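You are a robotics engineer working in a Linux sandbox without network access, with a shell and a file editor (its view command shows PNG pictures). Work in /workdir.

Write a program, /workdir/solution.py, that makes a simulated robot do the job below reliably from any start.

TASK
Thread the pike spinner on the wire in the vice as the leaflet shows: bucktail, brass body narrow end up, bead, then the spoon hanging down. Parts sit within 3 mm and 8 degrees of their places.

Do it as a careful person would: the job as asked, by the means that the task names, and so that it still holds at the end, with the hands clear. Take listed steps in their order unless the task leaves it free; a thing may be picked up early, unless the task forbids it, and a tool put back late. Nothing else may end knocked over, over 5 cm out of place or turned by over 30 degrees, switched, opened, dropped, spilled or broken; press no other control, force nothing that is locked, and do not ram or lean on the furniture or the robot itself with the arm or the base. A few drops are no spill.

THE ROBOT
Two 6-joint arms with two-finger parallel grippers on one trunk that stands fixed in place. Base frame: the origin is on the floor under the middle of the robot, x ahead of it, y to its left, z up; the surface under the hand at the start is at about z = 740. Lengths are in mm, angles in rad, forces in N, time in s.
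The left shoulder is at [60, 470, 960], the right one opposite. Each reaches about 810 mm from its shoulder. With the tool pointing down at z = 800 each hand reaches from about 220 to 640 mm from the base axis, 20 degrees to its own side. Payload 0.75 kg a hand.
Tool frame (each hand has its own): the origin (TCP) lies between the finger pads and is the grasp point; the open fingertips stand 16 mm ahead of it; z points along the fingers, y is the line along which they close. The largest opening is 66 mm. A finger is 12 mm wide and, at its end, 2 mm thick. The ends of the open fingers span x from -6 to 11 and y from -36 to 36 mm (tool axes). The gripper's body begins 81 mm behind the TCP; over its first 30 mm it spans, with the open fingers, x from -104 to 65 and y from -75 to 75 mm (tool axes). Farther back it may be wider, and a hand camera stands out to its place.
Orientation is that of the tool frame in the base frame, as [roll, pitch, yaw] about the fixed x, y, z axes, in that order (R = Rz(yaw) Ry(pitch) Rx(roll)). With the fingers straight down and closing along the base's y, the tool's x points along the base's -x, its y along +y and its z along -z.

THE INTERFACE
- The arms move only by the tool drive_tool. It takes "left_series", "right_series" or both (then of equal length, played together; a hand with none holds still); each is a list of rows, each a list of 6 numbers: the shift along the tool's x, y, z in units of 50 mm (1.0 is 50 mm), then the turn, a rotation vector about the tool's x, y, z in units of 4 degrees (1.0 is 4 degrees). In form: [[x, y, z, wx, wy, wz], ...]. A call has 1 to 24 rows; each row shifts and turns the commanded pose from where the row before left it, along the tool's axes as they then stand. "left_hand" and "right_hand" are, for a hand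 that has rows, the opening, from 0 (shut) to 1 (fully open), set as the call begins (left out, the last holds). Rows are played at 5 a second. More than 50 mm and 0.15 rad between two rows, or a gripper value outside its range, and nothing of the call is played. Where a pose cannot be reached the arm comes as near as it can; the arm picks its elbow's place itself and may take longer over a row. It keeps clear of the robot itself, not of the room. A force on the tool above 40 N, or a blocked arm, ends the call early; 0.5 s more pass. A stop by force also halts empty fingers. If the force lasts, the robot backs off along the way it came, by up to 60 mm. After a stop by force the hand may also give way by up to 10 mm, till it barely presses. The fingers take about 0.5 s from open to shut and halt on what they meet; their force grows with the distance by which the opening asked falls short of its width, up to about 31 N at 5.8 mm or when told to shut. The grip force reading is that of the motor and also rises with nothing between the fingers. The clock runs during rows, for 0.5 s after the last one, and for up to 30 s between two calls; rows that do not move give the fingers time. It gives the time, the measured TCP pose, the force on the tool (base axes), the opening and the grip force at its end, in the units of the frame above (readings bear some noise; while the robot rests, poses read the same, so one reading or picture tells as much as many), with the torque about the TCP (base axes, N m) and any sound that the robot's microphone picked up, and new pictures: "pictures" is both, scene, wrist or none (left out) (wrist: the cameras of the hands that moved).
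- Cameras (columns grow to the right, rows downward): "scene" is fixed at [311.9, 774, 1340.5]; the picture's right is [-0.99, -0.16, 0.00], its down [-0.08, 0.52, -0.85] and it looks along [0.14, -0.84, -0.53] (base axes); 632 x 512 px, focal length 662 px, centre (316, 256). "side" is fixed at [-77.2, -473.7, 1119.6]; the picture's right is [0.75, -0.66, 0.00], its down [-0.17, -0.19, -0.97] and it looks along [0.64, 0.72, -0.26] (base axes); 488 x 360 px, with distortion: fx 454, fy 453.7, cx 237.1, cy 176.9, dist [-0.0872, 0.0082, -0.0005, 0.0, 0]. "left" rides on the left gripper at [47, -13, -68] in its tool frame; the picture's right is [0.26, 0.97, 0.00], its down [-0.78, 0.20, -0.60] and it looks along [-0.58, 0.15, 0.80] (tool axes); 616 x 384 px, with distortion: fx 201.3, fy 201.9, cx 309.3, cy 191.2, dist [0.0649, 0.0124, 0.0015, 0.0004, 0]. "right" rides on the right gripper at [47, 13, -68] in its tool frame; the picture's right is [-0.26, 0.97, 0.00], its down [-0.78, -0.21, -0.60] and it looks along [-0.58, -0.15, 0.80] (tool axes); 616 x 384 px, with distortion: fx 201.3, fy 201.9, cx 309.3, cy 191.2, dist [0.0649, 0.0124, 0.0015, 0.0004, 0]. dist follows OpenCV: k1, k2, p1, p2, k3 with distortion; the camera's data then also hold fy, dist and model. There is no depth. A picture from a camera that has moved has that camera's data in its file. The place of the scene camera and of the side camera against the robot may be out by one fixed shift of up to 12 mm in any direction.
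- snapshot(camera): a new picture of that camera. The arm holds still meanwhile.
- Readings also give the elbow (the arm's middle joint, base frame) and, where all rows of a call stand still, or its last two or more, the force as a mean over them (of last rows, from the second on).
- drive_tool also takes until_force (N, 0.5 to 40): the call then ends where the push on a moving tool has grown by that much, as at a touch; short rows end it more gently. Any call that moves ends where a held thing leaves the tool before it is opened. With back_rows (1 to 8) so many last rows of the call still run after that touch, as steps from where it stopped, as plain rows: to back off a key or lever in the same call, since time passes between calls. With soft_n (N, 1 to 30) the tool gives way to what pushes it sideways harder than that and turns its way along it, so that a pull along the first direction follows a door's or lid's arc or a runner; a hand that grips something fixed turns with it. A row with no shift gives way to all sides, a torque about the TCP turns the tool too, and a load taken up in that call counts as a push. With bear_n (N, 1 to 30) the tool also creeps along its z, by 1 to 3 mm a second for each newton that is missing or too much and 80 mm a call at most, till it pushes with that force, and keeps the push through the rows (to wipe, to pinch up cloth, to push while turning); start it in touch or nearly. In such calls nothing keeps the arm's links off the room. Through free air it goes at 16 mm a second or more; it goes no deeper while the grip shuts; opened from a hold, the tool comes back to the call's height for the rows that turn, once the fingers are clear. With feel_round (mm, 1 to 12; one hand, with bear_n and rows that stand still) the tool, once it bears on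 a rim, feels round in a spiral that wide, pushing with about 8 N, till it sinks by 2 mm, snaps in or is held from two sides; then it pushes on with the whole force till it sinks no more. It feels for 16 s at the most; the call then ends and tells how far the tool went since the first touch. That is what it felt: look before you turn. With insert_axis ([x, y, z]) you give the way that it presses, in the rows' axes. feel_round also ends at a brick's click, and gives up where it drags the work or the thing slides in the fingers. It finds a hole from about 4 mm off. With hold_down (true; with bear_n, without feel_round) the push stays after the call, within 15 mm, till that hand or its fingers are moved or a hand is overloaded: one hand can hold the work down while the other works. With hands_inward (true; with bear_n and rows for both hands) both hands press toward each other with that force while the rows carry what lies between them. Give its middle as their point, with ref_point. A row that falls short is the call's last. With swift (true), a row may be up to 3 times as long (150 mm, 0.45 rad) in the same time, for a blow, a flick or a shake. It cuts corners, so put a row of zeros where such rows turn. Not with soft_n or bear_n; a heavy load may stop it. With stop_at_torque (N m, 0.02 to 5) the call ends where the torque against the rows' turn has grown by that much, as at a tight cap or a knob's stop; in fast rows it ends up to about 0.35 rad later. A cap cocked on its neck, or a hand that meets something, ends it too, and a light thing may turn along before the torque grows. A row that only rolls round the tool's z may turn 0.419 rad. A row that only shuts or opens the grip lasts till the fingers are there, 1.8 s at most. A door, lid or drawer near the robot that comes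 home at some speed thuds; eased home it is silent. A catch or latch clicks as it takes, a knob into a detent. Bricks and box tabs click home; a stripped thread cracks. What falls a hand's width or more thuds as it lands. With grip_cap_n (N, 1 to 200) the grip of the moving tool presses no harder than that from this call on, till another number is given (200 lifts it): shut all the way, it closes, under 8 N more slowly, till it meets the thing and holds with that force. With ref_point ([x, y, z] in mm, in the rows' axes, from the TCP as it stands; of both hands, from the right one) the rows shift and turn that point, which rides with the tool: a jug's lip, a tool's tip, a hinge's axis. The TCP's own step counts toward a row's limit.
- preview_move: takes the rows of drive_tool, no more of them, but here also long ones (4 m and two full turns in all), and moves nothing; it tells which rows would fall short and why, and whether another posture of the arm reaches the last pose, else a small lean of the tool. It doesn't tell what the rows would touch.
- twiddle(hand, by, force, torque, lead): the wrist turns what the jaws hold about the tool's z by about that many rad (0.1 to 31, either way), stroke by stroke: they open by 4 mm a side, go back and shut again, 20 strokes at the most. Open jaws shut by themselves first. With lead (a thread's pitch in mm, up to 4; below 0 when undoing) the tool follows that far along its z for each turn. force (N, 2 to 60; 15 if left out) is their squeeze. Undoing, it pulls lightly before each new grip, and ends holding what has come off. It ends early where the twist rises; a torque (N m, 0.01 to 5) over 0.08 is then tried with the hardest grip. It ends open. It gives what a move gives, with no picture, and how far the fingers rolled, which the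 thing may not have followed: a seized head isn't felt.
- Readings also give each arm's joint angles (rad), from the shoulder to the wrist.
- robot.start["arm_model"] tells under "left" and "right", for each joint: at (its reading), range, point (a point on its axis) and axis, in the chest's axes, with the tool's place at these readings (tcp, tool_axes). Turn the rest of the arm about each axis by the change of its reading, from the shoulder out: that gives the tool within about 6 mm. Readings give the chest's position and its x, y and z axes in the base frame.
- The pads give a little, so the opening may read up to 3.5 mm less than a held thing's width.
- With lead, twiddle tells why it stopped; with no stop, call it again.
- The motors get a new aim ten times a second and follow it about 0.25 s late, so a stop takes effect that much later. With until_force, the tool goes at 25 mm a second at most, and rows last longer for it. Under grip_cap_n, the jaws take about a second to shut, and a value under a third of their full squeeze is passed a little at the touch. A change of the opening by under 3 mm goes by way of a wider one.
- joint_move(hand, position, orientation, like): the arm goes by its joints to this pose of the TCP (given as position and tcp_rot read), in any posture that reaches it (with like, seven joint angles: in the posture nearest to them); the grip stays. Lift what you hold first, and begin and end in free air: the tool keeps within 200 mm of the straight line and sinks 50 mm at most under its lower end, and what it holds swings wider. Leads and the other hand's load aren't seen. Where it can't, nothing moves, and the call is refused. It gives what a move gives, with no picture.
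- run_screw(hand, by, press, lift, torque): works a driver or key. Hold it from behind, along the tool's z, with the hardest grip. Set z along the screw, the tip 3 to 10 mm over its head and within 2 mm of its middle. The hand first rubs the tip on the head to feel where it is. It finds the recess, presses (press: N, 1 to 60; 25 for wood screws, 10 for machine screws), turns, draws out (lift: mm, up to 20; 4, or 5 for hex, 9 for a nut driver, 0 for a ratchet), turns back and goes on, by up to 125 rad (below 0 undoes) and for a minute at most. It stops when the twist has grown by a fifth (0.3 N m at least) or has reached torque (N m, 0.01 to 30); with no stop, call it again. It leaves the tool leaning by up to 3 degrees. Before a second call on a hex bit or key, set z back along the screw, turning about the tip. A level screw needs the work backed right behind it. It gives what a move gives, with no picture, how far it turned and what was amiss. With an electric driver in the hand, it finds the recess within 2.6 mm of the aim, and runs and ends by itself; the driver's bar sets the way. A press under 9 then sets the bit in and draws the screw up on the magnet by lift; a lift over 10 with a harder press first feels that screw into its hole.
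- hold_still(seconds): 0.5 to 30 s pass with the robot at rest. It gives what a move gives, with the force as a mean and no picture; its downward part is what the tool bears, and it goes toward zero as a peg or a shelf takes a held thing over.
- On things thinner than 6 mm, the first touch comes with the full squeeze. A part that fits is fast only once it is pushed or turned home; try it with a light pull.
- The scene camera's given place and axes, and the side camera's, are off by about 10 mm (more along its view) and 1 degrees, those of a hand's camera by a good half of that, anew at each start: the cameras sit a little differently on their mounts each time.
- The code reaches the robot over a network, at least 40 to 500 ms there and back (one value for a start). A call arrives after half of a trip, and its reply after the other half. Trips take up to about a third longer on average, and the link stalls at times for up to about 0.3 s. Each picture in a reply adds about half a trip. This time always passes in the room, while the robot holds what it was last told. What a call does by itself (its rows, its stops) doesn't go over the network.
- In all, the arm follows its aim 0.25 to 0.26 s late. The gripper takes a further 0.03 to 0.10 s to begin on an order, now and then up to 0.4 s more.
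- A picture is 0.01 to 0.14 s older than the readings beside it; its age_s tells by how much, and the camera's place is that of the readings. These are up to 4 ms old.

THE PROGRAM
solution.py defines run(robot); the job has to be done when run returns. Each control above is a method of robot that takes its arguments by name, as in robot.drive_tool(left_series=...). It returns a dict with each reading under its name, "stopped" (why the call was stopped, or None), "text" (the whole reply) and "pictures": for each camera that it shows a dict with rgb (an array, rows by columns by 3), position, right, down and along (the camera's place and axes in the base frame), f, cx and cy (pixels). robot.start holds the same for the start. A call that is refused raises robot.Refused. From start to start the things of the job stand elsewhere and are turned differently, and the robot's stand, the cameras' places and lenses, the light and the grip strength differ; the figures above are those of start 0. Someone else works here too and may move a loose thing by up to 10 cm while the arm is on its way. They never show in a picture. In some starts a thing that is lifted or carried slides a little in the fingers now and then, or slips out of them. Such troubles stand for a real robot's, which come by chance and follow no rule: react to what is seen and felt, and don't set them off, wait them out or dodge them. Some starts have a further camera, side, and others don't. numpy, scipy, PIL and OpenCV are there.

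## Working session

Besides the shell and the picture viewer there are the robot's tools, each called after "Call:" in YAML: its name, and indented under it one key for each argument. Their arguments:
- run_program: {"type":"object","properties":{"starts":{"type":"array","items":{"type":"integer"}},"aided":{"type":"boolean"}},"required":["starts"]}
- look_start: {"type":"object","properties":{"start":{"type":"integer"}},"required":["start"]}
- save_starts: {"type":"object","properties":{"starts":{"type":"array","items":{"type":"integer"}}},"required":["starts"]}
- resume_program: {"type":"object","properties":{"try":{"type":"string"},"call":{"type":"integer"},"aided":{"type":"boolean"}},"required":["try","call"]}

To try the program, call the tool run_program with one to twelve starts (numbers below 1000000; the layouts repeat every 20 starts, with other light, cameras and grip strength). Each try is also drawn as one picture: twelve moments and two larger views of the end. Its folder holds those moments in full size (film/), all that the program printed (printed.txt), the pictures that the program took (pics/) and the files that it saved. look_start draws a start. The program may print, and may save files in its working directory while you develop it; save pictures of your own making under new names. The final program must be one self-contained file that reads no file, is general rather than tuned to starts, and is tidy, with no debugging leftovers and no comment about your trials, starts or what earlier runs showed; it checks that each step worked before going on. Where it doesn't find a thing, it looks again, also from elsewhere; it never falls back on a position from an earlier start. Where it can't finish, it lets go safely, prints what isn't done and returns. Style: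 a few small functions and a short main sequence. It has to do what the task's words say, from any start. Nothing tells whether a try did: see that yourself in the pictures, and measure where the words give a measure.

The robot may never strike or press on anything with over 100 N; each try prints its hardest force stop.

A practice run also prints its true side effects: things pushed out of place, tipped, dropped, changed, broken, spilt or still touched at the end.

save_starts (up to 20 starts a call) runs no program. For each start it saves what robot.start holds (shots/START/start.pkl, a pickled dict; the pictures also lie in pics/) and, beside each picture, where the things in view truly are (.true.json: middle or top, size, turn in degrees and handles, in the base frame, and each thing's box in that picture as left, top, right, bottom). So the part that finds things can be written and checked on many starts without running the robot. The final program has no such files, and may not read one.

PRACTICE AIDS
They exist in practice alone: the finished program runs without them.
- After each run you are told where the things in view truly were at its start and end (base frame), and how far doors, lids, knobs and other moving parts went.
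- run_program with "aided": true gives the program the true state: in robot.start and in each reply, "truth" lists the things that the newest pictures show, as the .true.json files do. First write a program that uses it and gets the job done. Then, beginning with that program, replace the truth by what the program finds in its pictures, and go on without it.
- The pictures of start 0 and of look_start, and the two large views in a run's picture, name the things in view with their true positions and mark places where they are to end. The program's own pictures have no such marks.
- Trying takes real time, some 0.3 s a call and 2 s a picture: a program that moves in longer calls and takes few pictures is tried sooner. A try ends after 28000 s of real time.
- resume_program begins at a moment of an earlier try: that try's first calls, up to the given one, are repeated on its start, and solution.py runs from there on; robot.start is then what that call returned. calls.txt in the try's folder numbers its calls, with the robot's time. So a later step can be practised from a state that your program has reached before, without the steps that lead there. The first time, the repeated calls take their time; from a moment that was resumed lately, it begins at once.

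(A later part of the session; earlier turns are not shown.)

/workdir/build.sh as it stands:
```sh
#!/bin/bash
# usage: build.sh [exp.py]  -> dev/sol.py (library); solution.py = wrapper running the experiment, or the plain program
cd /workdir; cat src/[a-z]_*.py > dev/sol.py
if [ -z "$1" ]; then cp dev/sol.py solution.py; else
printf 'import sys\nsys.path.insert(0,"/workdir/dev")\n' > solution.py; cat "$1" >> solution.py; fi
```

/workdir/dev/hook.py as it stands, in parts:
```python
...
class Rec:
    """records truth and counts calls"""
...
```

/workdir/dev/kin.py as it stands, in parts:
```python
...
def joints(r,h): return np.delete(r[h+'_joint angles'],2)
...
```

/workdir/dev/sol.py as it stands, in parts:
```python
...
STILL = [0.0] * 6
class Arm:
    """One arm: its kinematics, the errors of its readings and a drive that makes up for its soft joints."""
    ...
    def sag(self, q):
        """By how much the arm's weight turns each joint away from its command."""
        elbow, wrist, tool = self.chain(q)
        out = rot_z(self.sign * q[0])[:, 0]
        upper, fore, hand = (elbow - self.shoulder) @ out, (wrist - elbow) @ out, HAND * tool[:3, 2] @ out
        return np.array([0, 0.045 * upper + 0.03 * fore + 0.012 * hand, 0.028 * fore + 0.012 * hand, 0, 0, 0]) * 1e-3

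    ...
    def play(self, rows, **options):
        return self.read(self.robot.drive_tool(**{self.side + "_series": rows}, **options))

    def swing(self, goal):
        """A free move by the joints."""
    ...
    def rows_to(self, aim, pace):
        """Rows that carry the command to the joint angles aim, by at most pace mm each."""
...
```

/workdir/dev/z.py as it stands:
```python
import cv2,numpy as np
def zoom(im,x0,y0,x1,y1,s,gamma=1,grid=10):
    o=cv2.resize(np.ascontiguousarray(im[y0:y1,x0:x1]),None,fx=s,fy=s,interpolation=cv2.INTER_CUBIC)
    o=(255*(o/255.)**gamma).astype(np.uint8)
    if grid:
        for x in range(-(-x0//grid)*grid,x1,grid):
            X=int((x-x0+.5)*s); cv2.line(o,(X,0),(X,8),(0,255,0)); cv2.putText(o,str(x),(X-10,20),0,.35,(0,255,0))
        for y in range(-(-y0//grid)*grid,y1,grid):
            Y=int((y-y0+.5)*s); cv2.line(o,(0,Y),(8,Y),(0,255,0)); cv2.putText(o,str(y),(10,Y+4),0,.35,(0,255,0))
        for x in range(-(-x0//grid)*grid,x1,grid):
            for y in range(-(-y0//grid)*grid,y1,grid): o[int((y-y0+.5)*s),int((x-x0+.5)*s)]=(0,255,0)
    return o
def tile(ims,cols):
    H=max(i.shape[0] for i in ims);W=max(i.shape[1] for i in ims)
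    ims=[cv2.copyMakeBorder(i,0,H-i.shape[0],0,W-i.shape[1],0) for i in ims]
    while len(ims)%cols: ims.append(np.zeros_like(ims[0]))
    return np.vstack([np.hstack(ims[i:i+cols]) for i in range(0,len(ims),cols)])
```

```bash
cd /workdir && cat src/h_plan.py src/i_pick.py dev/hook.py dev/x2.py
```

```text
# ---------------------------------------------------------------- choosing a grasp

HALF_LENGTH = {"bucktail": 20, "body": 14, "bead": 7, "spoon": 7}
SEAT = {"bucktail": 828, "body": 862, "bead": 883, "spoon": 897}
RUN_UP = 32
# Where a part can be pinched: the point on it, its width there, whether across or along the bore, and a cost.
PINCHES = {
    "bucktail": [((0, 0, -7), 22, 0, 0), ((0, 0, 0), 21, 0, 1)],
    "body": [((0, 0, -4), 14.8, 0, 0)],
    "bead": [((0, 0, 0), 15.4, 0, 0)],
    "spoon": [((0, 0, 1.5), 9.2, 0, 0)],
}
CARRYING_PINCHES = {
    "bucktail": [((0, 0, 0), 40, 90, 1)],
    "body": [((0, 0, 0), 28, 90, 1)],
    "bead": [((0, 0, 0), 14, 90, 0.5)],
    "spoon": [((14, 0, -28), 26, 0, 1)],
}


class Grasp:
    """A way to take a part: hold is the part's pose in the tool's frame, opening the fingers' gap on the way in."""

    def __init__(self, arm, hold, width, opening, cost):
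        self.arm, self.hold, self.width, self.opening, self.cost = arm, hold, width, opening, cost
        self.heading = None

    def tool_for(self, pose):
        return pose @ inverse(self.hold)


def pinches_blade(hold):
    """Whether fingers shut on the spoon's sleeve would come down on its blade."""
    blade = PIECES["spoon"][1]
    x, y, z = moved(hold, np.r_[blade, (blade[7:] + blade[:-7]) / 2]).T
    low, high, thick = finger_extent(16 - z)
    return ((z < 17) & (x > low - 0.5) & (x < high + 0.5) & (np.abs(y) > 4.6 + 0.096 * (16 - z))).any()


def follow(arm, poses, bend=0.25):
    """Joint angles for poses that are passed one after the other without a turn of the wrist, or None."""
    path = [arm.solve(poses[0], bend=bend)]
    for pose in poses[1:]:
        if path[-1] is None:
            return None
        path.append(arm.solve(pose, path[-1], bend=bend))
    return None if path[-1] is None or np.abs(np.diff(path, axis=0)).max() > 0.6 else np.array(path)


def strain(path):
    """How near a path comes to a straight wrist, a straight elbow or the end of a joint's range."""
    return (3 * max(0, 0.55 - np.abs(path[:, 4]).min()) + 2 * max(0, 0.65 - path[:, 2].min())
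            + 2 * max(0, 0.25 - np.minimum(path - LOWEST, HIGHEST - path)[:, [1, 3, 4, 5]].min()))


def way_in(tool):
    """Tool poses for a grasp: at the part, lifted off it, and drawn back from it."""
    return [tool, nudged(tool, 14 * UP), tool @ frame([0, 0, -RUN_UP])]


def deepest_grasp(arm, part, point, axes, width, gauges):
    """The grasp with these tool axes (in the part's frame) that reaches farthest past the point, or None."""
    rising = part.pose[2, :3] @ axes
    for depth, gap in product((8, 6, 5, 4, 3, 2.2), gauges):
        hold = inverse(frame(point - axes @ [3.2 - 0.45 * (8 - depth) * rising[0], 0, 16 - depth], axes))
        path = follow(arm, way_in(part.pose @ inverse(hold)))
        if path is None or gauges[gap](path[2]) < -5:
            return None
        if gauges[gap](path[0]) > 0.4 and gauges[gap](path[2]) > 6 and not (width < 10 and pinches_blade(hold)):
            cost = strain(path) + 0.3 * max(0, 6 - depth) + 0.05 * (16 - gap) + 2 * abs(rising[1])
            return Grasp(arm, hold, width, width + gap, cost + 0.05 * max(0, 20 - gauges[gap](path[2])))
    return None


def grasps(room, part, pinches, tilts):
    """All feasible grasps of the part as it lies, the best first."""
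    found = []
    for arm, (point, width, roll, extra) in product(room.arms, pinches):
        gauges = {gap: room.gauge(arm, width + gap, but=[part.name], alone=True, stroke=gap) for gap in (16, 9)}
        for tilt, spin in product(tilts, bearing(part.pose[2]) + np.arange(0, 360, 9)):
            axes = pointing(spin, tilt, roll)
            rising = part.pose[2, :3] @ axes
            on_edges = width != 26 or abs(axes[1, 1]) > 0.97
            if rising[2] < -0.45 and abs(rising[1]) < 0.4 and on_edges:
                grasp = deepest_grasp(arm, part, point, axes, width, gauges)
                if grasp:
                    grasp.cost += extra
                    found.append(grasp)
    return sorted(found, key=lambda grasp: grasp.cost)


def on_wire(room, height, turn):
    """The pose of a part on the wire's line, with its origin at that height and turned by so many degrees."""
    return room.wire @ frame([0, 0, height - WIRE_TOP], rot_z(np.radians(turn)))


def spin_for(hold, heading):
    """The turn of a held part on the wire at which the hand comes from that heading."""
    return heading - bearing(inverse(hold)[:3, 2])


def best_heading(room, name, arm, hold):
    """The cost of threading a part so held, and the heading from which the hand best comes; None if it cannot."""
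    clearance = room.gauge(arm, 36, but=["stack", name], alone=True)
    facing, options = heading_of(arm, room.wire[:3, 3]), []
    for heading in facing + np.arange(-70, 71, 10):
        tools = [on_wire(room, z, spin_for(hold, heading)) @ inverse(hold)
                 for z in np.linspace(WIRE_TOP + HALF_LENGTH[name] + 25, SEAT[name] - 3, 4)]
        path = follow(arm, tools + [tools[-1] @ frame([0, 0, -RUN_UP])])
        if path is not None and clearance(path[3]) > 5 and clearance(path[0]) > 20:
            crowding = max(0, (heading - facing) * arm.sign * -1) / 50
            options.append((strain(path) + np.ptp(path[:4, 3]) + abs(heading - facing) / 100 + crowding, heading))
    return min(options, default=None)


def threading_grasp(room, part, favoured=None):
    """The best grasp that lets the same hand thread the part, or None."""
    options, headings = [], {}
    for grasp in grasps(room, part, PINCHES[part.name], [sign * tilt for sign in (1, -1) for tilt in range(34, 113, 6)]):
        up = grasp.hold[:3, 2]
        key = (grasp.arm.side, round(up[0], 2), round(up[2], 2))
        if key not in headings:
            headings[key] = best_heading(room, part.name, grasp.arm, grasp.hold)
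        if headings[key]:
            cost, grasp.heading = headings[key]
            grasp.cost += cost + 0.8 * (up[0] > 0) + 2 * max(0, -up[2] - 0.65) + 2 * max(0, up[2])
            grasp.cost -= 0.7 * (grasp.arm is favoured)
            options.append(grasp)
    return min(options, key=lambda grasp: grasp.cost, default=None)


# ---------------------------------------------------------------- picking up

def survey(room, views, names):
    """Note where the named parts are, from pictures of the whole table."""
    for name in names:
        pose, fit = locate(room, name, views)
        if fit > 0.5:
            room.loose[name] = Part(name, pose)


def only(room, arm):
    """Clear the table for this arm."""
    for other in room.arms:
        if other is not arm:
            park(room, other)
    arm.grip(OPEN)


def look_closely(room, arm, part, sides=((-40, 38), (40, 38), (0, 12))):
    """Pictures of the part from nearby, from several sides."""
    views, target = [], moved(part.pose, [4, 0, -10] if part.name == "spoon" else [0, 0, 0])
    for turn, tilt in sides:
        q = viewpoint(room, arm, target, 140, heading_of(arm, target) + turn, tilt, 15)
        if q is not None:
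            travel(room, arm, q, 20)
            views.append(arm.look())
    return views


def recheck(arm, part, reach):
    """Correct the part's pose by a picture from where the hand is; it has to be there still."""
    view = arm.look()
    steps = np.arange(-reach, reach + 0.1, 0.75)
    shifts = plan_grid(steps, steps, 0).reshape(-1, 3) @ view.pose[:3, :3].T
    shift = shifts[(outline_scores(part.name, [view], part.pose, shifts) - 0.01 * np.linalg.norm(shifts, axis=1)).argmax()]
    turn = 0.1 if stands(part.pose) or part.name == "bead" else 2
    pose, fit = refine(part.name, [view], nudged(part.pose, shift), [0.3, 0.3, 0.3, turn, turn, turn], 0.01, (3, 2))
    if fit < 0.4:
        raise Trouble(f"the {part.name} is not where it was")
    part.pose = pose


def pick(room, part, grasp):
    """Take the part and lift it; grasp.hold then tells how it sits in the hand."""
    arm = grasp.arm
    travel(room, arm, follow(arm, way_in(grasp.tool_for(part.pose)))[2], 15)
    arm.go(way_in(grasp.tool_for(part.pose))[2], within=2)
    recheck(arm, part, 6)
    arm.grip(grasp.opening)
    arm.go(way_in(grasp.tool_for(part.pose))[2], within=1.5)
    arm.go(grasp.tool_for(part.pose) @ frame([0, 0, -8]), within=1.5, tries=2)
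    recheck(arm, part, 1.5)
    arm.go(grasp.tool_for(part.pose), within=0.7, tries=3, pace=4)
    grasp.hold = inverse(arm.tool()) @ part.pose
    arm.grip(grasp.width + 4)
    arm.grip(0)
    tool = arm.tool()
    for pose in (nudged(tool, 14 * UP), nudged(tool @ frame([0, 0, -RUN_UP]), 14 * UP)):
        arm.go(pose, tries=1)
    if abs(arm.width - grasp.width + 1.5) > 3.5:
        raise Trouble(f"the {part.name} is not between the fingers")
    del room.loose[part.name]


def load_of(name, hold):
    """Balls that enclose a held part, in the tool's frame."""
    return Part(name, hold).balls()


import sol,pickle,time,numpy as np
from sol import *
np.set_printoptions(precision=2, suppress=True, linewidth=170)
class Rec:
    """records truth and counts calls"""
    def __init__(s,robot): s.robot=robot; s.start=robot.start; s.truth={}; s.n=0; s.last=robot.start; s.note(robot.start)
    def note(s,r):
        for t in r.get('truth') or []: s.truth[t['name'].split()[-1]]=t
        if 'time' in r: s.last=r
        if r.get('stopped'): print('STOP call',s.n,r['stopped'])
    def __getattr__(s,k):
        f=getattr(s.robot,k)
        def g(**a):
            r=f(**a); s.n+=1; s.note(r); return r
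        return g
def slim(v):
    v=copy(v); v.__dict__={k:x for k,x in v.__dict__.items() if k in('rgb','focal','centre','dist','pose','joints','tool','width','hands')}; v.rgb=v.rgb.astype(np.float16); return v
def fat(v): v.rgb=v.rgb.astype(np.float32); return v
def armstate(a): return {k:v for k,v in a.__dict__.items() if k!='robot'}
def mkarm(d,robot=None):
    a=Arm.__new__(Arm); a.__dict__.update(d); a.robot=robot; return a
def save(name,o): pickle.dump(o,open(name,'wb'))
def load(name): return pickle.load(open(name,'rb'))
import builtins
def log(*a):
    with open('log.txt','a') as f: builtins.print(*a,file=f)
def rel(robot,k):
    return np.array(robot.truth[k]['centre'])-np.array(robot.start_vice)*[1,1,0]
import glob,cv2
from z import tile
def data(s):
    d=load(glob.glob(f'/workdir/runs/01[01]_start{s}/cal.pkl')[0])
    for v in d['views']+sum(d['close'].values(),[]): fat(v)
    from truth import truth
    d['t0']=truth(s)
    for k in('t0','truth'):
        for t in d[k].values(): t['p']=np.array(t['centre'])-np.array(d['vice'])*[1,1,0]
    return d
class Crop:
    """virtual upright camera centred on T"""
    def __init__(s,v,T,mm=.2,size=(300,300),gamma=.8):
        s.v,s.T,s.mm,s.size=v,np.array(T,float),mm,size
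        s.c=v.pose[:3,3]; s.z=unit(s.T-s.c); s.x=unit(np.cross(s.z,UP)); s.y=np.cross(s.z,s.x); s.d=np.linalg.norm(s.T-s.c)
        a,b=np.meshgrid((np.arange(size[0])-size[0]/2)*mm,(np.arange(size[1])-size[1]/2)*mm)
        g=v.pixels(s.T+a[...,None]*s.x+b[...,None]*s.y).astype(np.float32)
        s.im=(255*np.clip(cv2.remap(np.ascontiguousarray(v.rgb[...,::-1]),g,None,cv2.INTER_CUBIC)/255,0,1)**gamma).astype(np.uint8)
    def uv(s,P):
        X=np.atleast_2d(P)-s.c; return np.c_[X@s.x,X@s.y]/(X@s.z)[:,None]*s.d/s.mm+np.array(s.size)/2
    def dots(s,P,col=(0,255,0),r=0):
        for u in s.uv(P):
            if r: cv2.circle(s.im,(int(round(u[0])),int(round(u[1]))),r,col,-1)
            else: cv2.rectangle(s.im,(int(u[0]),int(u[1])),(int(u[0])+1,int(u[1])+1),col,-1)
        return s
    def text(s,t): cv2.putText(s.im,str(t),(3,12),0,.42,(0,255,255)); return s
    def ticks(s,st=5):
        H,W=s.im.shape[:2]
        for k in np.arange(-100,101,st):
            x=int(W/2+k/s.mm); y=int(H/2+k/s.mm); L=12 if k==0 else 5
            cv2.line(s.im,(x,H),(x,H-L),(0,255,0)); cv2.line(s.im,(0,y),(L,y),(0,255,0))
        return s
def show(cs,cols,name='a'): cv2.imwrite(f'/workdir/v/{name}.png',tile([c.im if hasattr(c,'im') else c for c in cs],cols))
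def closeviews(d,k):
    for v in d['close'][k]:
        v.mount=inverse(v.tool)@v.pose; v.fingers=[(inverse(v.mount),66)]
    return d['close'][k]
def draw(name,v,pose,mm=.25,size=(260,240),at=None):
    P,n=silhouette(name)(v,inverse(v.pose)@pose)
    return Crop(v,moved(pose,[6,0,-18] if name=='spoon' else [0,0,0]) if at is None else at,mm,size).dots(moved(pose,P))
def angles(T): return np.array([bearing(T[:3,2]),np.degrees(np.arccos(np.clip(T[2,2],-1,1))),np.degrees(np.arctan2(T[2,1],-T[2,0]))]).round()
def dataroom(d):
    arms=[mkarm(a) for a in d['arms']]; room=Room(arms); room.leaflet=d['leaflet']
    for v in d['views']: v.fingers=[]
    for v in d['views'][:-1]:
        a=min(arms,key=lambda a:np.abs(a.tool(v.joints)@a.mount-v.pose).max()); v.fingers=[(inverse(a.mount),66)]
    return room
from hook import *
def run(robot):
    robot=Rec(robot); robot.start_vice=robot.truth['vice']['centre']; D=[]
    room,views=set_up(robot); names=list(SEAT); survey(room,views,names)
    go=Arm.go
    def go2(s,pose,**k):
        n=robot.n; e=go(s,pose,**k); log('   go',s.side[0],robot.n-n,e,'lead',(s.lead*1000).round().astype(int).tolist()); return e
    Arm.go=go2
    rc=sol.recheck
    def rc2(arm,part,reach):
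        p=part.pose; rc(arm,part,reach); log('   recheck',part.pose[:3,3]-p[:3,3])
    sol.recheck=rc2
    for k in names:
      try:
        part=room.loose[k]; g=threading_grasp(room,part)
        if g is None: log(k,'no grasp'); continue
        arm=g.arm; only(room,arm); V=look_closely(room,arm,part); part.pose,q=match(k,V,part.pose[:3,3]); g=threading_grasp(room,part,arm); arm=g.arm; only(room,arm)
        log(k,arm.side,q,part.pose[:3,3],angles(part.pose),'hold',g.hold[:3,3],g.hold[:3,2]); pick(room,part,g); log('  width',arm.width,'hold',g.hold[:3,3])
        back=arm.joints; hov=g.tool_for(on_wire(room,WIRE_TOP+HALF_LENGTH[k]+10,spin_for(g.hold,g.heading)))
        travel(room,arm,arm.solve(nudged(hov,15*UP)),20,load_of(k,g.hold)); arm.go(hov,within=.5)
        other=[a for a in room.arms if a is not arm][0]; tip=room.wire[:3,3]
        q=viewpoint(room,other,tip+[0,0,5],140,heading_of(other,tip),78,12)
        if q is not None: travel(room,other,q,20)
        else: log('no observer')
        a,b=arm.look(),other.look(); b.fingers.append((inverse(b.pose)@arm.tool(),arm.width))
        D.append(dict(k=k,views=[a,b],hold=g.hold,tool=arm.tool(),width=arm.width,truth=rel(robot,k))); log('  width',arm.width,'part',(arm.tool()@g.hold)[:3,3],rel(robot,k))
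        park(room,other); arm.go(nudged(hov,15*UP),tries=1); travel(room,arm,back,20,load_of(k,g.hold)); t=g.tool_for(part.pose)
        arm.go(nudged(t,14*UP)); arm.go(nudged(t,1*UP),pace=4); arm.grip(g.opening); arm.go(t@frame([0,0,-32]),tries=1); room.loose[k]=part
      except Trouble as e: log(k,'TROUBLE',e)
    for d in D:
        for v in d['views']: v.__dict__={k:x for k,x in v.__dict__.items() if k not in('tone','warmth','light')}
    save('hover.pkl',D)
```

```bash
cd /workdir && cat dev/m.py dev/z.py dev/truth.py dev/par.sh; for s in 4 5 16; do echo == $s; ls runs/012_start$s runs/012_start$s/pics | tr '\n' ' '; echo; tail -30 runs/012_start$s/log.txt; tail -8 runs/012_start$s/calls.txt | cut -c1-330; done
```

```text
import sys,cv2,numpy as np
# montage: out cols scale files...
out,cols,sc=sys.argv[1],int(sys.argv[2]),float(sys.argv[3])
ims=[]
for f in sys.argv[4:]:
    im=cv2.imread(f); im=cv2.resize(im,None,fx=sc,fy=sc,interpolation=cv2.INTER_CUBIC if sc>1 else cv2.INTER_AREA)
    cv2.putText(im,f.split('/')[-1][:-4],(4,16),0,.55,(0,255,0),1); ims.append(im)
H=max(i.shape[0] for i in ims);W=max(i.shape[1] for i in ims)
ims=[cv2.copyMakeBorder(i,0,H-i.shape[0],0,W-i.shape[1],0) for i in ims]
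while len(ims)%cols: ims.append(np.zeros_like(ims[0]))
cv2.imwrite(out,np.vstack([np.hstack(ims[i:i+cols]) for i in range(0,len(ims),cols)]))
import cv2,numpy as np
def zoom(im,x0,y0,x1,y1,s,gamma=1,grid=10):
    o=cv2.resize(np.ascontiguousarray(im[y0:y1,x0:x1]),None,fx=s,fy=s,interpolation=cv2.INTER_CUBIC)
    o=(255*(o/255.)**gamma).astype(np.uint8)
    if grid:
        for x in range(-(-x0//grid)*grid,x1,grid):
            X=int((x-x0+.5)*s); cv2.line(o,(X,0),(X,8),(0,255,0)); cv2.putText(o,str(x),(X-10,20),0,.35,(0,255,0))
        for y in range(-(-y0//grid)*grid,y1,grid):
            Y=int((y-y0+.5)*s); cv2.line(o,(0,Y),(8,Y),(0,255,0)); cv2.putText(o,str(y),(10,Y+4),0,.35,(0,255,0))
        for x in range(-(-x0//grid)*grid,x1,grid):
            for y in range(-(-y0//grid)*grid,y1,grid): o[int((y-y0+.5)*s),int((x-x0+.5)*s)]=(0,255,0)
    return o
def tile(ims,cols):
    H=max(i.shape[0] for i in ims);W=max(i.shape[1] for i in ims)
    ims=[cv2.copyMakeBorder(i,0,H-i.shape[0],0,W-i.shape[1],0) for i in ims]
    while len(ims)%cols: ims.append(np.zeros_like(ims[0]))
    return np.vstack([np.hstack(ims[i:i+cols]) for i in range(0,len(ims),cols)])
import json,glob,numpy as np
def truth(s):
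    T={}
    for f in sorted(glob.glob(f'/workdir/shots/{s%20}/pics/*.true.json')):
        for t in json.load(open(f))['things']: T[t['name'].split()[-1]]=t
    return T
export OMP_NUM_THREADS=1 OPENBLAS_NUM_THREADS=1; (python3 $1 0 1 2 3 4 5 6 7 8 9 > /tmp/a.txt 2>&1 &  python3 $1 10 11 12 13 14 15 16 17 18 19 > /tmp/b.txt 2>&1; wait); cat /tmp/a.txt /tmp/b.txt
== 4
runs/012_start4: calls.txt film film.png log.txt pics printed.txt solution.py  runs/012_start4/pics: 000_left.json 000_left.png 000_right.json 000_right.png 000_scene.json 000_scene.png 000_side.json 000_side.png 008_left.json 008_left.png 011_left.json 011_left.png 014_left.json 014_left.png 017_left.json 017_left.png 022_left.json 022_left.png 028_right.json 028_right.png 030_right.json 030_right.png 033_right.json 033_right.png 036_right.json 036_right.png 040_right.json 040_right.png 044_scene.json 044_scene.png 049_left.json 049_left.png 054_left.json 054_left.png 058_left.json 058_left.png 064_left.json 064_left.png 071_left.json 071_left.png 092_left.json 092_left.png 093_right.json 093_right.png 123_left.json 123_left.png 126_left.json 126_left.png 129_left.json 129_left.png 138_left.json 138_left.png 142_left.json 142_left.png 161_left.json 161_left.png 162_right.json 162_right.png 184_right.json 184_right.png 187_right.json 187_right.png 190_right.json 190_right.png 199_right.json 199_right.png 203_right.json 203_right.png 223_right.json 223_right.png 224_left.json 224_left.png 247_left.json 247_left.png 251_left.json 251_left.png 257_left.json 257_left.png 262_left.json 262_left.png 266_left.json 266_left.png 
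   go l 1 [ 1.61 -0.95  2.06] lead [[-6, -16, -11, 3, -1, -2], [3, 12, 11, 3, -2, 8]]
   go l 2 [-0.09 -0.56  0.44] lead [[-6, -17, -8, 5, -1, -2], [5, 11, 12, 3, -2, 6]]
   go l 3 [0.12 0.08 0.64] lead [[-6, -17, -12, 5, -3, 0], [5, 11, 12, 2, -2, 1]]
   go l 1 [ 2.04 -1.56  4.07] lead [[-7, -17, -12, 5, 0, -4], [5, 11, 7, 5, -2, 1]]
bead right 1.0 [ -64.1  -203.32  758.1 ] [ 56.   0. -56.] hold [ 3.85 -0.   10.  ] [-0.72  0.   -0.69]
   go r 3 [-0.48  0.43  0.06] lead [[-4, -14, -5, -2, -1, -5], [6, 8, 5, 8, 2, 2]]
   recheck [-0.01 -0.29 -0.85]
   go r 1 [ 0.89 -0.29  0.5 ] lead [[-4, -14, -5, -2, -1, -8], [6, 7, 5, 8, 1, 2]]
   go r 1 [ 0.74 -0.19 -0.82] lead [[-4, -14, -7, -2, -2, -7], [5, 9, 5, 8, 1, 2]]
   recheck [-0.24 -0.02  0.25]
   go r 3 [-0.5  -0.76 -0.83] lead [[-4, -14, -6, -2, -1, -7], [5, 11, 5, 7, -1, 2]]
   go r 1 [-0.6   0.5   1.16] lead [[-4, -15, -6, 1, -1, -7], [5, 11, 6, 7, 2, 2]]
   go r 1 [ 0.79 -0.31  0.5 ] lead [[-5, -16, -6, 4, -1, -7], [5, 11, 6, 7, 2, 6]]
  width 14.1 hold [5.06 0.41 9.97]
   go r 4 [0.74 0.49 0.68] lead [[-5, -20, -5, -4, -10, -7], [6, 9, 12, 7, -3, 9]]
  width 14.1 part [ -1.2   -0.31 959.11] [ -1.   0. 959.]
   go r 1 [ 0.63 -0.59  0.38] lead [[-5, -23, 1, -4, -10, -7], [6, 9, 12, 7, -8, 9]]
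   go r 4 [0.15 0.72 0.41] lead [[-4, -19, -3, 1, -4, -6], [5, 9, 10, 7, 2, 4]]
   go r 2 [0.48 0.59 0.38] lead [[-4, -19, -7, 1, -4, -10], [6, 10, 10, 7, 3, 4]]
   go r 1 [-0.03  0.96 -0.36] lead [[-3, -18, -7, -2, -4, -10], [6, 10, 8, 7, 2, 9]]
spoon left 0.9094779711218068 [-88.16  51.79 759.39] [147. 107.  13.] hold [ 4.41 -0.   10.05] [-1.    0.   -0.03]
   go l 1 [-0.41  0.1  -0.34] lead [[-6, -18, -12, 5, -2, -8], [5, 11, 8, 5, -2, 1]]
   recheck [-0.28 -1.18  0.19]
   go l 1 [ 0.43  0.45 -0.12] lead [[-6, -18, -12, 0, -2, -8], [5, 11, 9, 5, -2, 7]]
   go l 1 [0.3  0.07 0.2 ] lead [[-6, -18, -13, -6, -1, -8], [5, 11, 9, 5, -2, 12]]
   recheck [-0.08  0.    0.08]
   go l 1 [-0.59  0.07 -0.08] lead [[-5, -18, -9, -11, -6, -8], [5, 9, 9, 5, -2, 12]]
   go l 1 [ 1.17  0.11 -0.08] lead [[-5, -16, -9, -11, -6, -5], [5, 9, 5, 2, 2, 12]]
   go l 1 [-0.61 -0.1  -2.14] lead [[-5, -13, -9, -11, -6, -5], [8, 9, 5, -4, 1, 12]]
  width 8.5 hold [3.92 0.26 9.93]
227 409.3 s drive_tool
228 410.4 s drive_tool
229 412.3 s drive_tool
230 414.4 s drive_tool
231 416.5 s drive_tool
232 418.2 s drive_tool
233 420.2 s drive_tool
234 421.9 s joint_move
== 5
runs/012_start5: calls.txt film film.png log.txt pics printed.txt solution.py  runs/012_start5/pics: 000_left.json 000_left.png 000_right.json 000_right.png 000_scene.json 000_scene.png 000_side.json 000_side.png 010_left.json 010_left.png 012_left.json 012_left.png 015_left.json 015_left.png 018_left.json 018_left.png 023_left.json 023_left.png 030_right.json 030_right.png 032_right.json 032_right.png 035_right.json 035_right.png 039_right.json 039_right.png 044_right.json 044_right.png 046_scene.json 046_scene.png 051_left.json 051_left.png 056_left.json 056_left.png 060_left.json 060_left.png 069_left.json 069_left.png 075_left.json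 075_left.png 098_left.json 098_left.png 100_right.json 100_right.png 130_right.json 130_right.png 134_right.json 134_right.png 136_right.json 136_right.png 144_right.json 144_right.png 153_right.json 153_right.png 
bucktail left 0.9077366609588454 [  2.19 203.93 769.88] [ 49.   0. -49.] hold [-1.3  -0.    2.64] [-0.64  0.   -0.77]
   go l 3 [-0.93  0.69 -0.54] lead [[-4, -18, -5, -8, 1, -2], [8, 11, 5, 2, 2, 2]]
   recheck [-0.23 -0.2   0.09]
   go l 1 [ 0.65  1.23 -0.16] lead [[-4, -18, -5, -8, 1, -2], [7, 12, 5, 2, 3, 5]]
   go l 2 [ 0.6  -0.34  1.16] lead [[-6, -18, -13, -6, 2, -8], [7, 12, 5, 2, 3, 1]]
   recheck [ 0.02 -0.05 -0.29]
   go l 3 [ 1.25  2.17 -0.12] lead [[-7, -21, -10, -9, -5, -7], [5, 11, 13, 2, 3, 7]]
   go l 1 [ 2.25 -2.04  1.07] lead [[-7, -17, -10, -9, -5, -7], [5, 11, 7, 0, 3, 7]]
   go l 1 [ 0.49 -0.68  1.26] lead [[-7, -18, -10, -9, -5, -2], [6, 11, 7, -4, 3, 7]]
  width 19.8 hold [-2.9   1.23  4.13]
   go l 4 [ 0.42 -0.52  0.52] lead [[-6, -17, -8, -9, -8, -5], [7, 10, 7, 2, -2, 7]]
  width 20.1 part [ -1.03   0.22 971.25] [ -1.   0. 971.]
   go l 1 [-0.48 -1.31 -0.15] lead [[-4, -17, -11, -9, -8, -5], [7, 12, 7, 2, -3, 7]]
   go l 3 [ 0.18 -0.45  0.29] lead [[-6, -17, -7, -11, -5, -5], [7, 9, 5, 2, -2, 7]]
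   go l 4 [-0.39  0.69  0.03] lead [[-6, -17, -6, -5, -5, -5], [7, 10, 7, 2, 4, 4]]
   go l 1 [ 0.29 -0.32  1.3 ] lead [[-6, -18, -6, -5, -5, -5], [7, 10, 9, -2, 3, 4]]
body right 0.9083333333333332 [  13.29 -235.85  747.26] [-69.  93.  -3.] hold [-0.88  0.    9.86] [-1.    0.   -0.03]
   go r 4 [0.01 0.6  0.21] lead [[-7, -19, -4, -2, -8, -2], [4, 11, 3, 2, -2, 4]]
   recheck [ 0.4   0.55 -0.2 ]
   go r 4 [ 0.72 -0.84  1.66] lead [[-7, -17, -7, -5, -4, -2], [7, 9, 2, 2, 2, 3]]
   go r 2 [-0.53 -0.52  0.01] lead [[-7, -18, -7, -5, -5, -7], [7, 8, 8, 4, 2, 3]]
   recheck [-0.34 -0.22  0.12]
   go r 2 [ 0.03  0.54 -0.17] lead [[-6, -18, -12, -2, 0, -7], [6, 12, 8, 1, 2, 3]]
   go r 1 [-0.71  0.17 -1.73] lead [[-6, -15, -12, -2, 0, -7], [6, 12, 8, 1, 2, 3]]
   go r 1 [0.14 1.66 0.73] lead [[-4, -17, -11, -2, 0, -7], [6, 12, 8, 1, -1, 7]]
  width 13.1 hold [-0.37  0.23 10.07]
126 219.7 s drive_tool
127 221.8 s drive_tool
128 223.2 s drive_tool
129 225.3 s drive_tool
130 227.3 s drive_tool
131 228.9 s drive_tool
132 231.0 s drive_tool
133 233.0 s joint_move
== 16
runs/012_start16: calls.txt film film.png log.txt pics printed.txt solution.py  runs/012_start16/pics: 000_left.json 000_left.png 000_right.json 000_right.png 000_scene.json 000_scene.png 000_side.json 000_side.png 011_left.json 011_left.png 013_left.json 013_left.png 016_left.json 016_left.png 019_left.json 019_left.png 024_left.json 024_left.png 029_right.json 029_right.png 032_right.json 032_right.png 034_right.json 034_right.png 038_right.json 038_right.png 043_right.json 043_right.png 045_scene.json 045_scene.png 050_left.json 050_left.png 054_left.json 054_left.png 056_left.json 056_left.png 065_left.json 065_left.png 071_left.json 071_left.png 
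bucktail left 0.8283242258652095 [-63.87 260.64 751.52] [88. 93.  8.] hold [-3.8   0.    7.76] [-1.    0.   -0.03]
   go l 2 [ 0.78 -0.65  1.51] lead [[-3, -17, -5, -2, 1, -2], [4, 11, 4, 2, 1, 4]]
   recheck [-0.76 -0.36  0.09]
   go l 1 [ 0.29  0.58 -0.65] lead [[-4, -16, -5, -2, 1, -4], [4, 11, 3, 4, 1, 4]]
   go l 2 [ 0.11  0.09 -0.37] lead [[-4, -15, -4, -2, -3, -5], [3, 9, 3, 3, 1, 4]]
   recheck [ 0.1  -0.06  0.12]
   go l 2 [0.33 0.15 0.3 ] lead [[-5, -15, -6, 1, -1, -5], [3, 10, 3, 5, -1, 2]]
   go l 1 [-0.44  0.26  0.97] lead [[-5, -17, -6, 1, -1, -5], [3, 10, 3, 5, -1, 3]]
   go l 1 [-0.48  0.01  0.35] lead [[-5, -18, -6, 0, -1, -5], [3, 10, 3, 5, 1, 3]]
  width 19.9 hold [-3.91 -0.35  7.45]
57 98.7 s drive_tool
58 100.5 s drive_tool
59 101.8 s drive_tool
60 103.8 s drive_tool
61 105.6 s drive_tool
62 107.2 s drive_tool
63 109.0 s drive_tool
64 110.9 s joint_move
```

View /workdir/start0/pics/000_side.png

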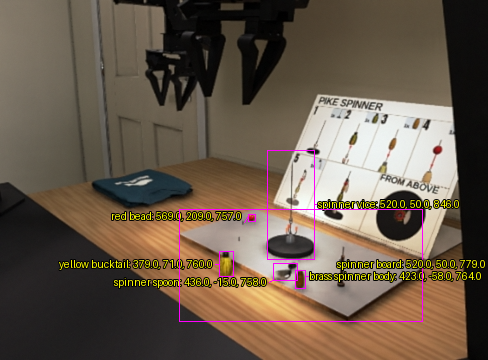

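```bash
cd /workdir && P=runs/012_start4/pics; python3 dev/m.py v/a.png 2 1.3 $P/092_left.png $P/093_right.png $P/161_left.png $P/162_right.png $P/223_right.png $P/224_left.png
```

```text
(no output)
```

View /workdir/v/a.png

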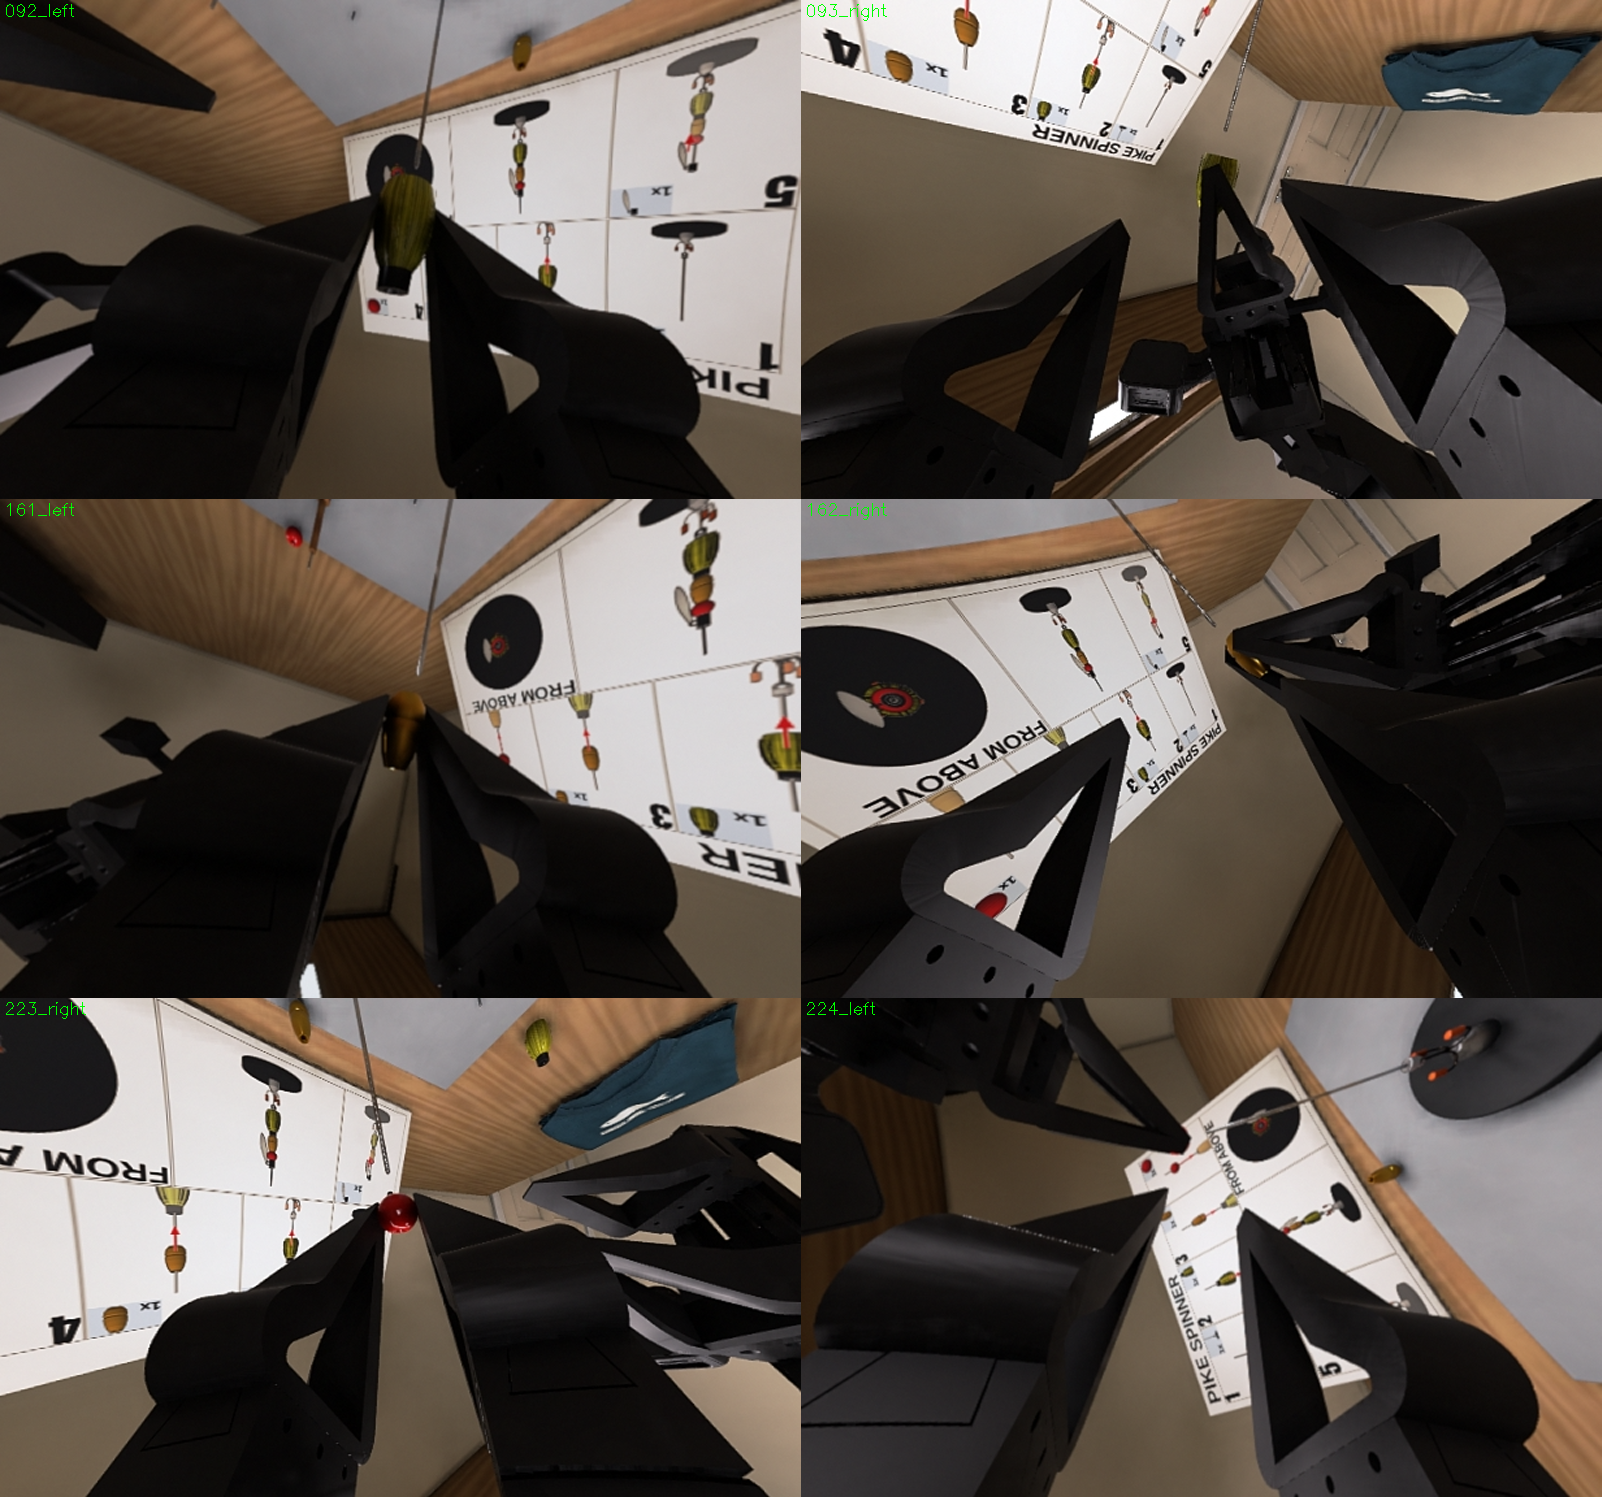

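```bash
cd /workdir && head -50 runs/012_start16/calls.txt | tr '\n' ';'; echo; cat runs/012_start16/printed.txt | tail -20; cat runs/012_start16/pics/071_left.json | head -c 900; grep -n -i "checkpoint\|resume" -r dev/*.py | head
```

```text
1 1.8 s drive_tool;2 3.5 s drive_tool;3 4.9 s joint_move;4 6.3 s joint_move;5 7.7 s joint_move;6 9.0 s joint_move;7 10.4 s joint_move;8 11.7 s joint_move;9 12.6 s drive_tool;10 14.4 s joint_move;11 15.3 s drive_tool;12 17.2 s joint_move;13 18.2 s drive_tool;14 19.7 s joint_move;15 21.1 s joint_move;16 22.0 s drive_tool;17 23.6 s joint_move;18 25.0 s joint_move;19 26.5 s joint_move;20 27.4 s drive_tool;21 29.4 s joint_move;22 31.6 s joint_move;23 33.0 s joint_move;24 33.9 s drive_tool;25 35.6 s joint_move;26 36.5 s drive_tool;27 38.4 s joint_move;28 39.4 s drive_tool;29 40.9 s joint_move;30 42.3 s joint_move;31 43.2 s drive_tool;32 44.8 s joint_move;33 46.2 s joint_move;34 47.7 s joint_move;35 48.6 s drive_tool;36 50.7 s joint_move;37 51.7 s snapshot;38 66.8 s drive_tool;39 68.2 s joint_move;40 69.6 s joint_move;41 70.5 s drive_tool;42 72.5 s joint_move;43 74.3 s joint_move;44 75.2 s drive_tool;45 77.1 s joint_move;46 78.0 s drive_tool;47 84.6 s drive_tool;48 86.2 s joint_move;49 87.8 s joint_move;50 89.1 s drive_tool;
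  File "<frozen runpy>", line 88, in _run_code
  File "solution.py", line 22, in run
    travel(room,arm,arm.solve(nudged(hov,15*UP)),20,load_of(k,g.hold)); arm.go(hov,within=.5)
    ~~~~~~^^^^^^^^^^^^^^^^^^^^^^^^^^^^^^^^^^^^^^^^^^^^^^^^^^^^^^^^^^^^
  File "/workdir/dev/sol.py", line 452, in travel
    arm.swing(q)
    ~~~~~~~~~^^^
  File "/workdir/dev/sol.py", line 296, in swing
    reply = self.robot.joint_move(hand=self.side, position=pose[:3, 3].tolist(), orientation=turn.tolist(),
                                  like=np.insert(aim, 2, 0).tolist())
  File "/workdir/dev/hook.py", line 14, in g
    r=f(**a); s.n+=1; s.note(r); return r
           ~~~~~~~~~~~~^^
Refused: it found no way there; nothing moved
{"position": [510.8, 217.2, 837.9], "right": [-0.9876, -0.157, 0.0053], "down": [-0.1323, 0.8495, 0.5107], "along": [-0.0846, 0.5036, -0.8598], "f": 201.3, "cx": 309.3, "cy": 191.2, "fy": 201.9, "dist": [0.0649, 0.0124, 0.0015, 0.0004, 0], "model": "radial", "age_s": 0.049}
```

Call:
resume_program:
  try: "012_start16"
  call: 64

```text
start 16: the program ran to its end; ended at 131 s after 19 calls; force stops 0; side effects: spinner tail is still touched; picture: runs/013_start16/film.png
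truly, at the start (base frame, mm): yellow bucktail middle [505.0, 261.0, 750.0], turned -174.0 degrees; brass spinner body middle [575.0, 116.0, 764.0], turned -12.0 degrees; red bead middle [589.0, -218.0, 747.0], turned -11.0 degrees; spinner spoon middle [457.0, -145.0, 751.0], turned -172.0 degrees; spinner vice middle [570.0, 0.0, 846.0], turned -90.0 degrees; spinner board middle [570.0, 0.0, 779.0], turned -90.0 degrees
truly, at the end (base frame, mm): yellow bucktail middle [433.0, 120.0, 1233.0], turned -61.0 degrees; brass spinner body middle [575.0, 116.0, 764.0], turned -12.0 degrees; red bead middle [589.0, -218.0, 747.0], turned -11.0 degrees; spinner spoon middle [457.0, -145.0, 751.0], turned -172.0 degrees
[0.55 0.61 1.48 0.05 0.34 1.05]
[0.55 0.31 1.48 0.05 0.34 1.05] ok [ 1. 16.  1. -8.  8.  6.]
[ 0.55 -0.1   1.75  0.    0.5   0.  ] ok [ 3. 11. -4. -1.  2.  8.]
[ 0.55 -0.1   1.75  0.    0.2   0.  ] ok [ 3.  9. -2.  4.  5. -5.]
[ 0.55 -0.1   1.75  0.    0.1   0.  ] ok [  2.   9.  -2. -56.  14.  52.]
[ 0.55 -0.1   1.75  0.    0.03  0.  ] ok [ -0.  11.  -5. -82.  14.  82.]
[ 0.55 -0.1   1.75  0.   -0.03  0.  ] ok [ -2.  11.  -5. -79.  18.  77.]
[ 0.55 -0.1   1.75  0.   -0.1   0.  ] ok [  1.  10.  -3. -40.  10.  40.]
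[ 0.55 -0.1   1.75  0.   -0.4   0.  ] ok [  2.   9.  -2. -13.   8.  11.]
[ 0.55 -0.1   1.75  0.5  -0.1  -0.5 ] ok [  1.   9.  -1. -22.   6.  20.]
[ 0.55 -0.1   1.75  0.5   0.05 -0.5 ] ok [ -0.   9.  -1.  20.   2. -25.]
[ 0.55 -0.1   1.75  1.    0.1  -1.  ] ok [  1.   9.  -3. -78.  -2.  75.]
[ 0.55 -0.1   1.75  1.   -0.15 -1.  ] ok [ 1.  9. -3. -9.  9.  7.]
[ 0.55 -0.1   1.75  1.4   0.3  -1.4 ] REFUSED
[ 0.55 -0.1   1.75  1.4  -0.3  -1.4 ] ok [  2.   8.  -1. -12.   5.  16.]
[ 0.55 -0.1   1.75  0.    0.6   0.  ] REFUSED
[ 0.55 -0.1   1.75  0.   -0.6   0.  ] ok [-3.  3. -2.  3.  1. -8.]
[ 0.55 -0.1   1.75  1.6   0.6   0.  ] REFUSED
[ 0.55 -0.1   1.75 -1.6  -0.6   2.9 ] ok [ 5. -7. -7. -9.  5.  4.]
[ 0.55 -0.1   1.75 -1.6  -0.6  -2.9 ] REFUSED
```

```bash
cd /workdir && cat > dev/x3.py <<'E'
from hook import *
def run(robot):
    robot=Rec(robot)
    a=Arm(robot,'left'); q0=a.joints.copy(); print(q0)
    base=np.array([q0[0],-0.1,1.75,0,0,0.])
    a.swing(q0+[0,-.3,0,0,0,0])
    def t(q):
        rows=a.rows_to(q-a.sag(q),30)+[STILL]; t0=robot.last['time']
        for f in range(0,len(rows),24): r=a.play(rows[f:f+24])
        print(np.array(q),len(rows),round(r['time']-t0,1),((a.joints-q)*1000).round(),r['text'][:r['text'].find('time')][:150])
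    for q3,q4,q5 in [(0,.5,0),(0,-.4,0),(.5,.3,-.5),(1,-.15,-1),(1.4,.3,-1.4),(1.4,-.3,-1.4),(0,.6,0),(0,-.6,0),(1.6,.6,0),(-1.6,-.6,2.9),(-1.6,-.6,-2.9),(1,.4,1),(-1,-.5,1),(1,-.1,0),(-1,.1,0),(0,.5,0)]:
        t(base+[0,0,0,q3,q4,q5])
E
./build.sh dev/x3.py
```

```text
(no output)
```

Call:
resume_program:
  try: "012_start16"
  call: 64

```text
start 16: the program ran to its end; ended at 229 s after 29 calls; force stops 0; side effects: spinner tail is still touched; picture: runs/014_start16/film.png
truly, at the start (base frame, mm): yellow bucktail middle [505.0, 261.0, 750.0], turned -174.0 degrees; brass spinner body middle [575.0, 116.0, 764.0], turned -12.0 degrees; red bead middle [589.0, -218.0, 747.0], turned -11.0 degrees; spinner spoon middle [457.0, -145.0, 751.0], turned -172.0 degrees; spinner vice middle [570.0, 0.0, 846.0], turned -90.0 degrees; spinner board middle [570.0, 0.0, 779.0], turned -90.0 degrees
truly, at the end (base frame, mm): yellow bucktail middle [489.0, 213.0, 1130.0], turned -29.0 degrees; brass spinner body middle [575.0, 116.0, 764.0], turned -12.0 degrees; red bead middle [589.0, -218.0, 747.0], turned -11.0 degrees; spinner spoon middle [457.0, -145.0, 751.0], turned -172.0 degrees; spinner vice middle [570.0, 0.0, 846.0], turned -90.0 degrees; spinner board middle [570.0, 0.0, 779.0], turned -90.0 degrees
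[0.55 0.61 1.48 0.05 0.34 1.05]
[ 0.55 -0.1   1.75  0.    0.5   0.  ] 21 4.9 [  2.  13. -10.   5.   6.  -1.] 
[ 0.55 -0.1   1.75  0.   -0.4   0.  ] 11 2.9 [  3.  10.  -4.  18.   4. -15.] 
[ 0.55 -0.1   1.75  0.5   0.3  -0.5 ] 19 4.5 [  3.   7.  -1. -18.  -1.  21.] 
[ 0.55 -0.1   1.75  1.   -0.15 -1.  ] 16 4.1 [  1.   6.   0. -41.   8.  41.] 
[ 0.55 -0.1   1.75  1.4   0.3  -1.4 ] 14 3.5 [ 1.  6. -1. -8. -3.  5.] 
[ 0.55 -0.1   1.75  1.4  -0.3  -1.4 ] 8 2.3 [ 1.  5.  2.  0.  2. -4.] 
[ 0.55 -0.1   1.75  0.    0.6   0.  ] 39 9.5 [-1.  3.  5.  6. -5. -7.] 
[ 0.55 -0.1   1.75  0.   -0.6   0.  ] 14 3.5 [-0.  2.  6. -9.  2.  7.] 
[ 0.55 -0.1   1.75  1.6   0.6   0.  ] 30 7.4 [-0. -0.  7. -2. -4. -1.] 
[ 0.55 -0.1   1.75 -1.6  -0.6   2.9 ] 75 17.8 [-1. -2.  9. -4.  1.  1.] 
[ 0.55 -0.1   1.75 -1.6  -0.6  -2.9 ] 59 13.9 [-0. -4. 10.  1. -3. -6.] 
[ 0.55 -0.1   1.75  1.    0.4   1.  ] 77 18.2 [ -3.  -4.   7.   4.   4. -12.] 
[ 0.55 -0.1   1.75 -1.   -0.5   1.  ] 31 7.6 [ 1. -4.  5.  3.  2. -1.] 
[ 0.55 -0.1   1.75  1.   -0.1   0.  ] 36 8.6 [ -1.  -3.   3. -28.  -0.  31.] 
[ 0.55 -0.1   1.75 -1.    0.1   0.  ] 24 5.6 [ -0.  -1.  -1.  45.   1. -42.] 
[ 0.55 -0.1   1.75  0.    0.5   0.  ] 16 3.9 [ -1.  -2.   0.  10.   2. -12.]
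```

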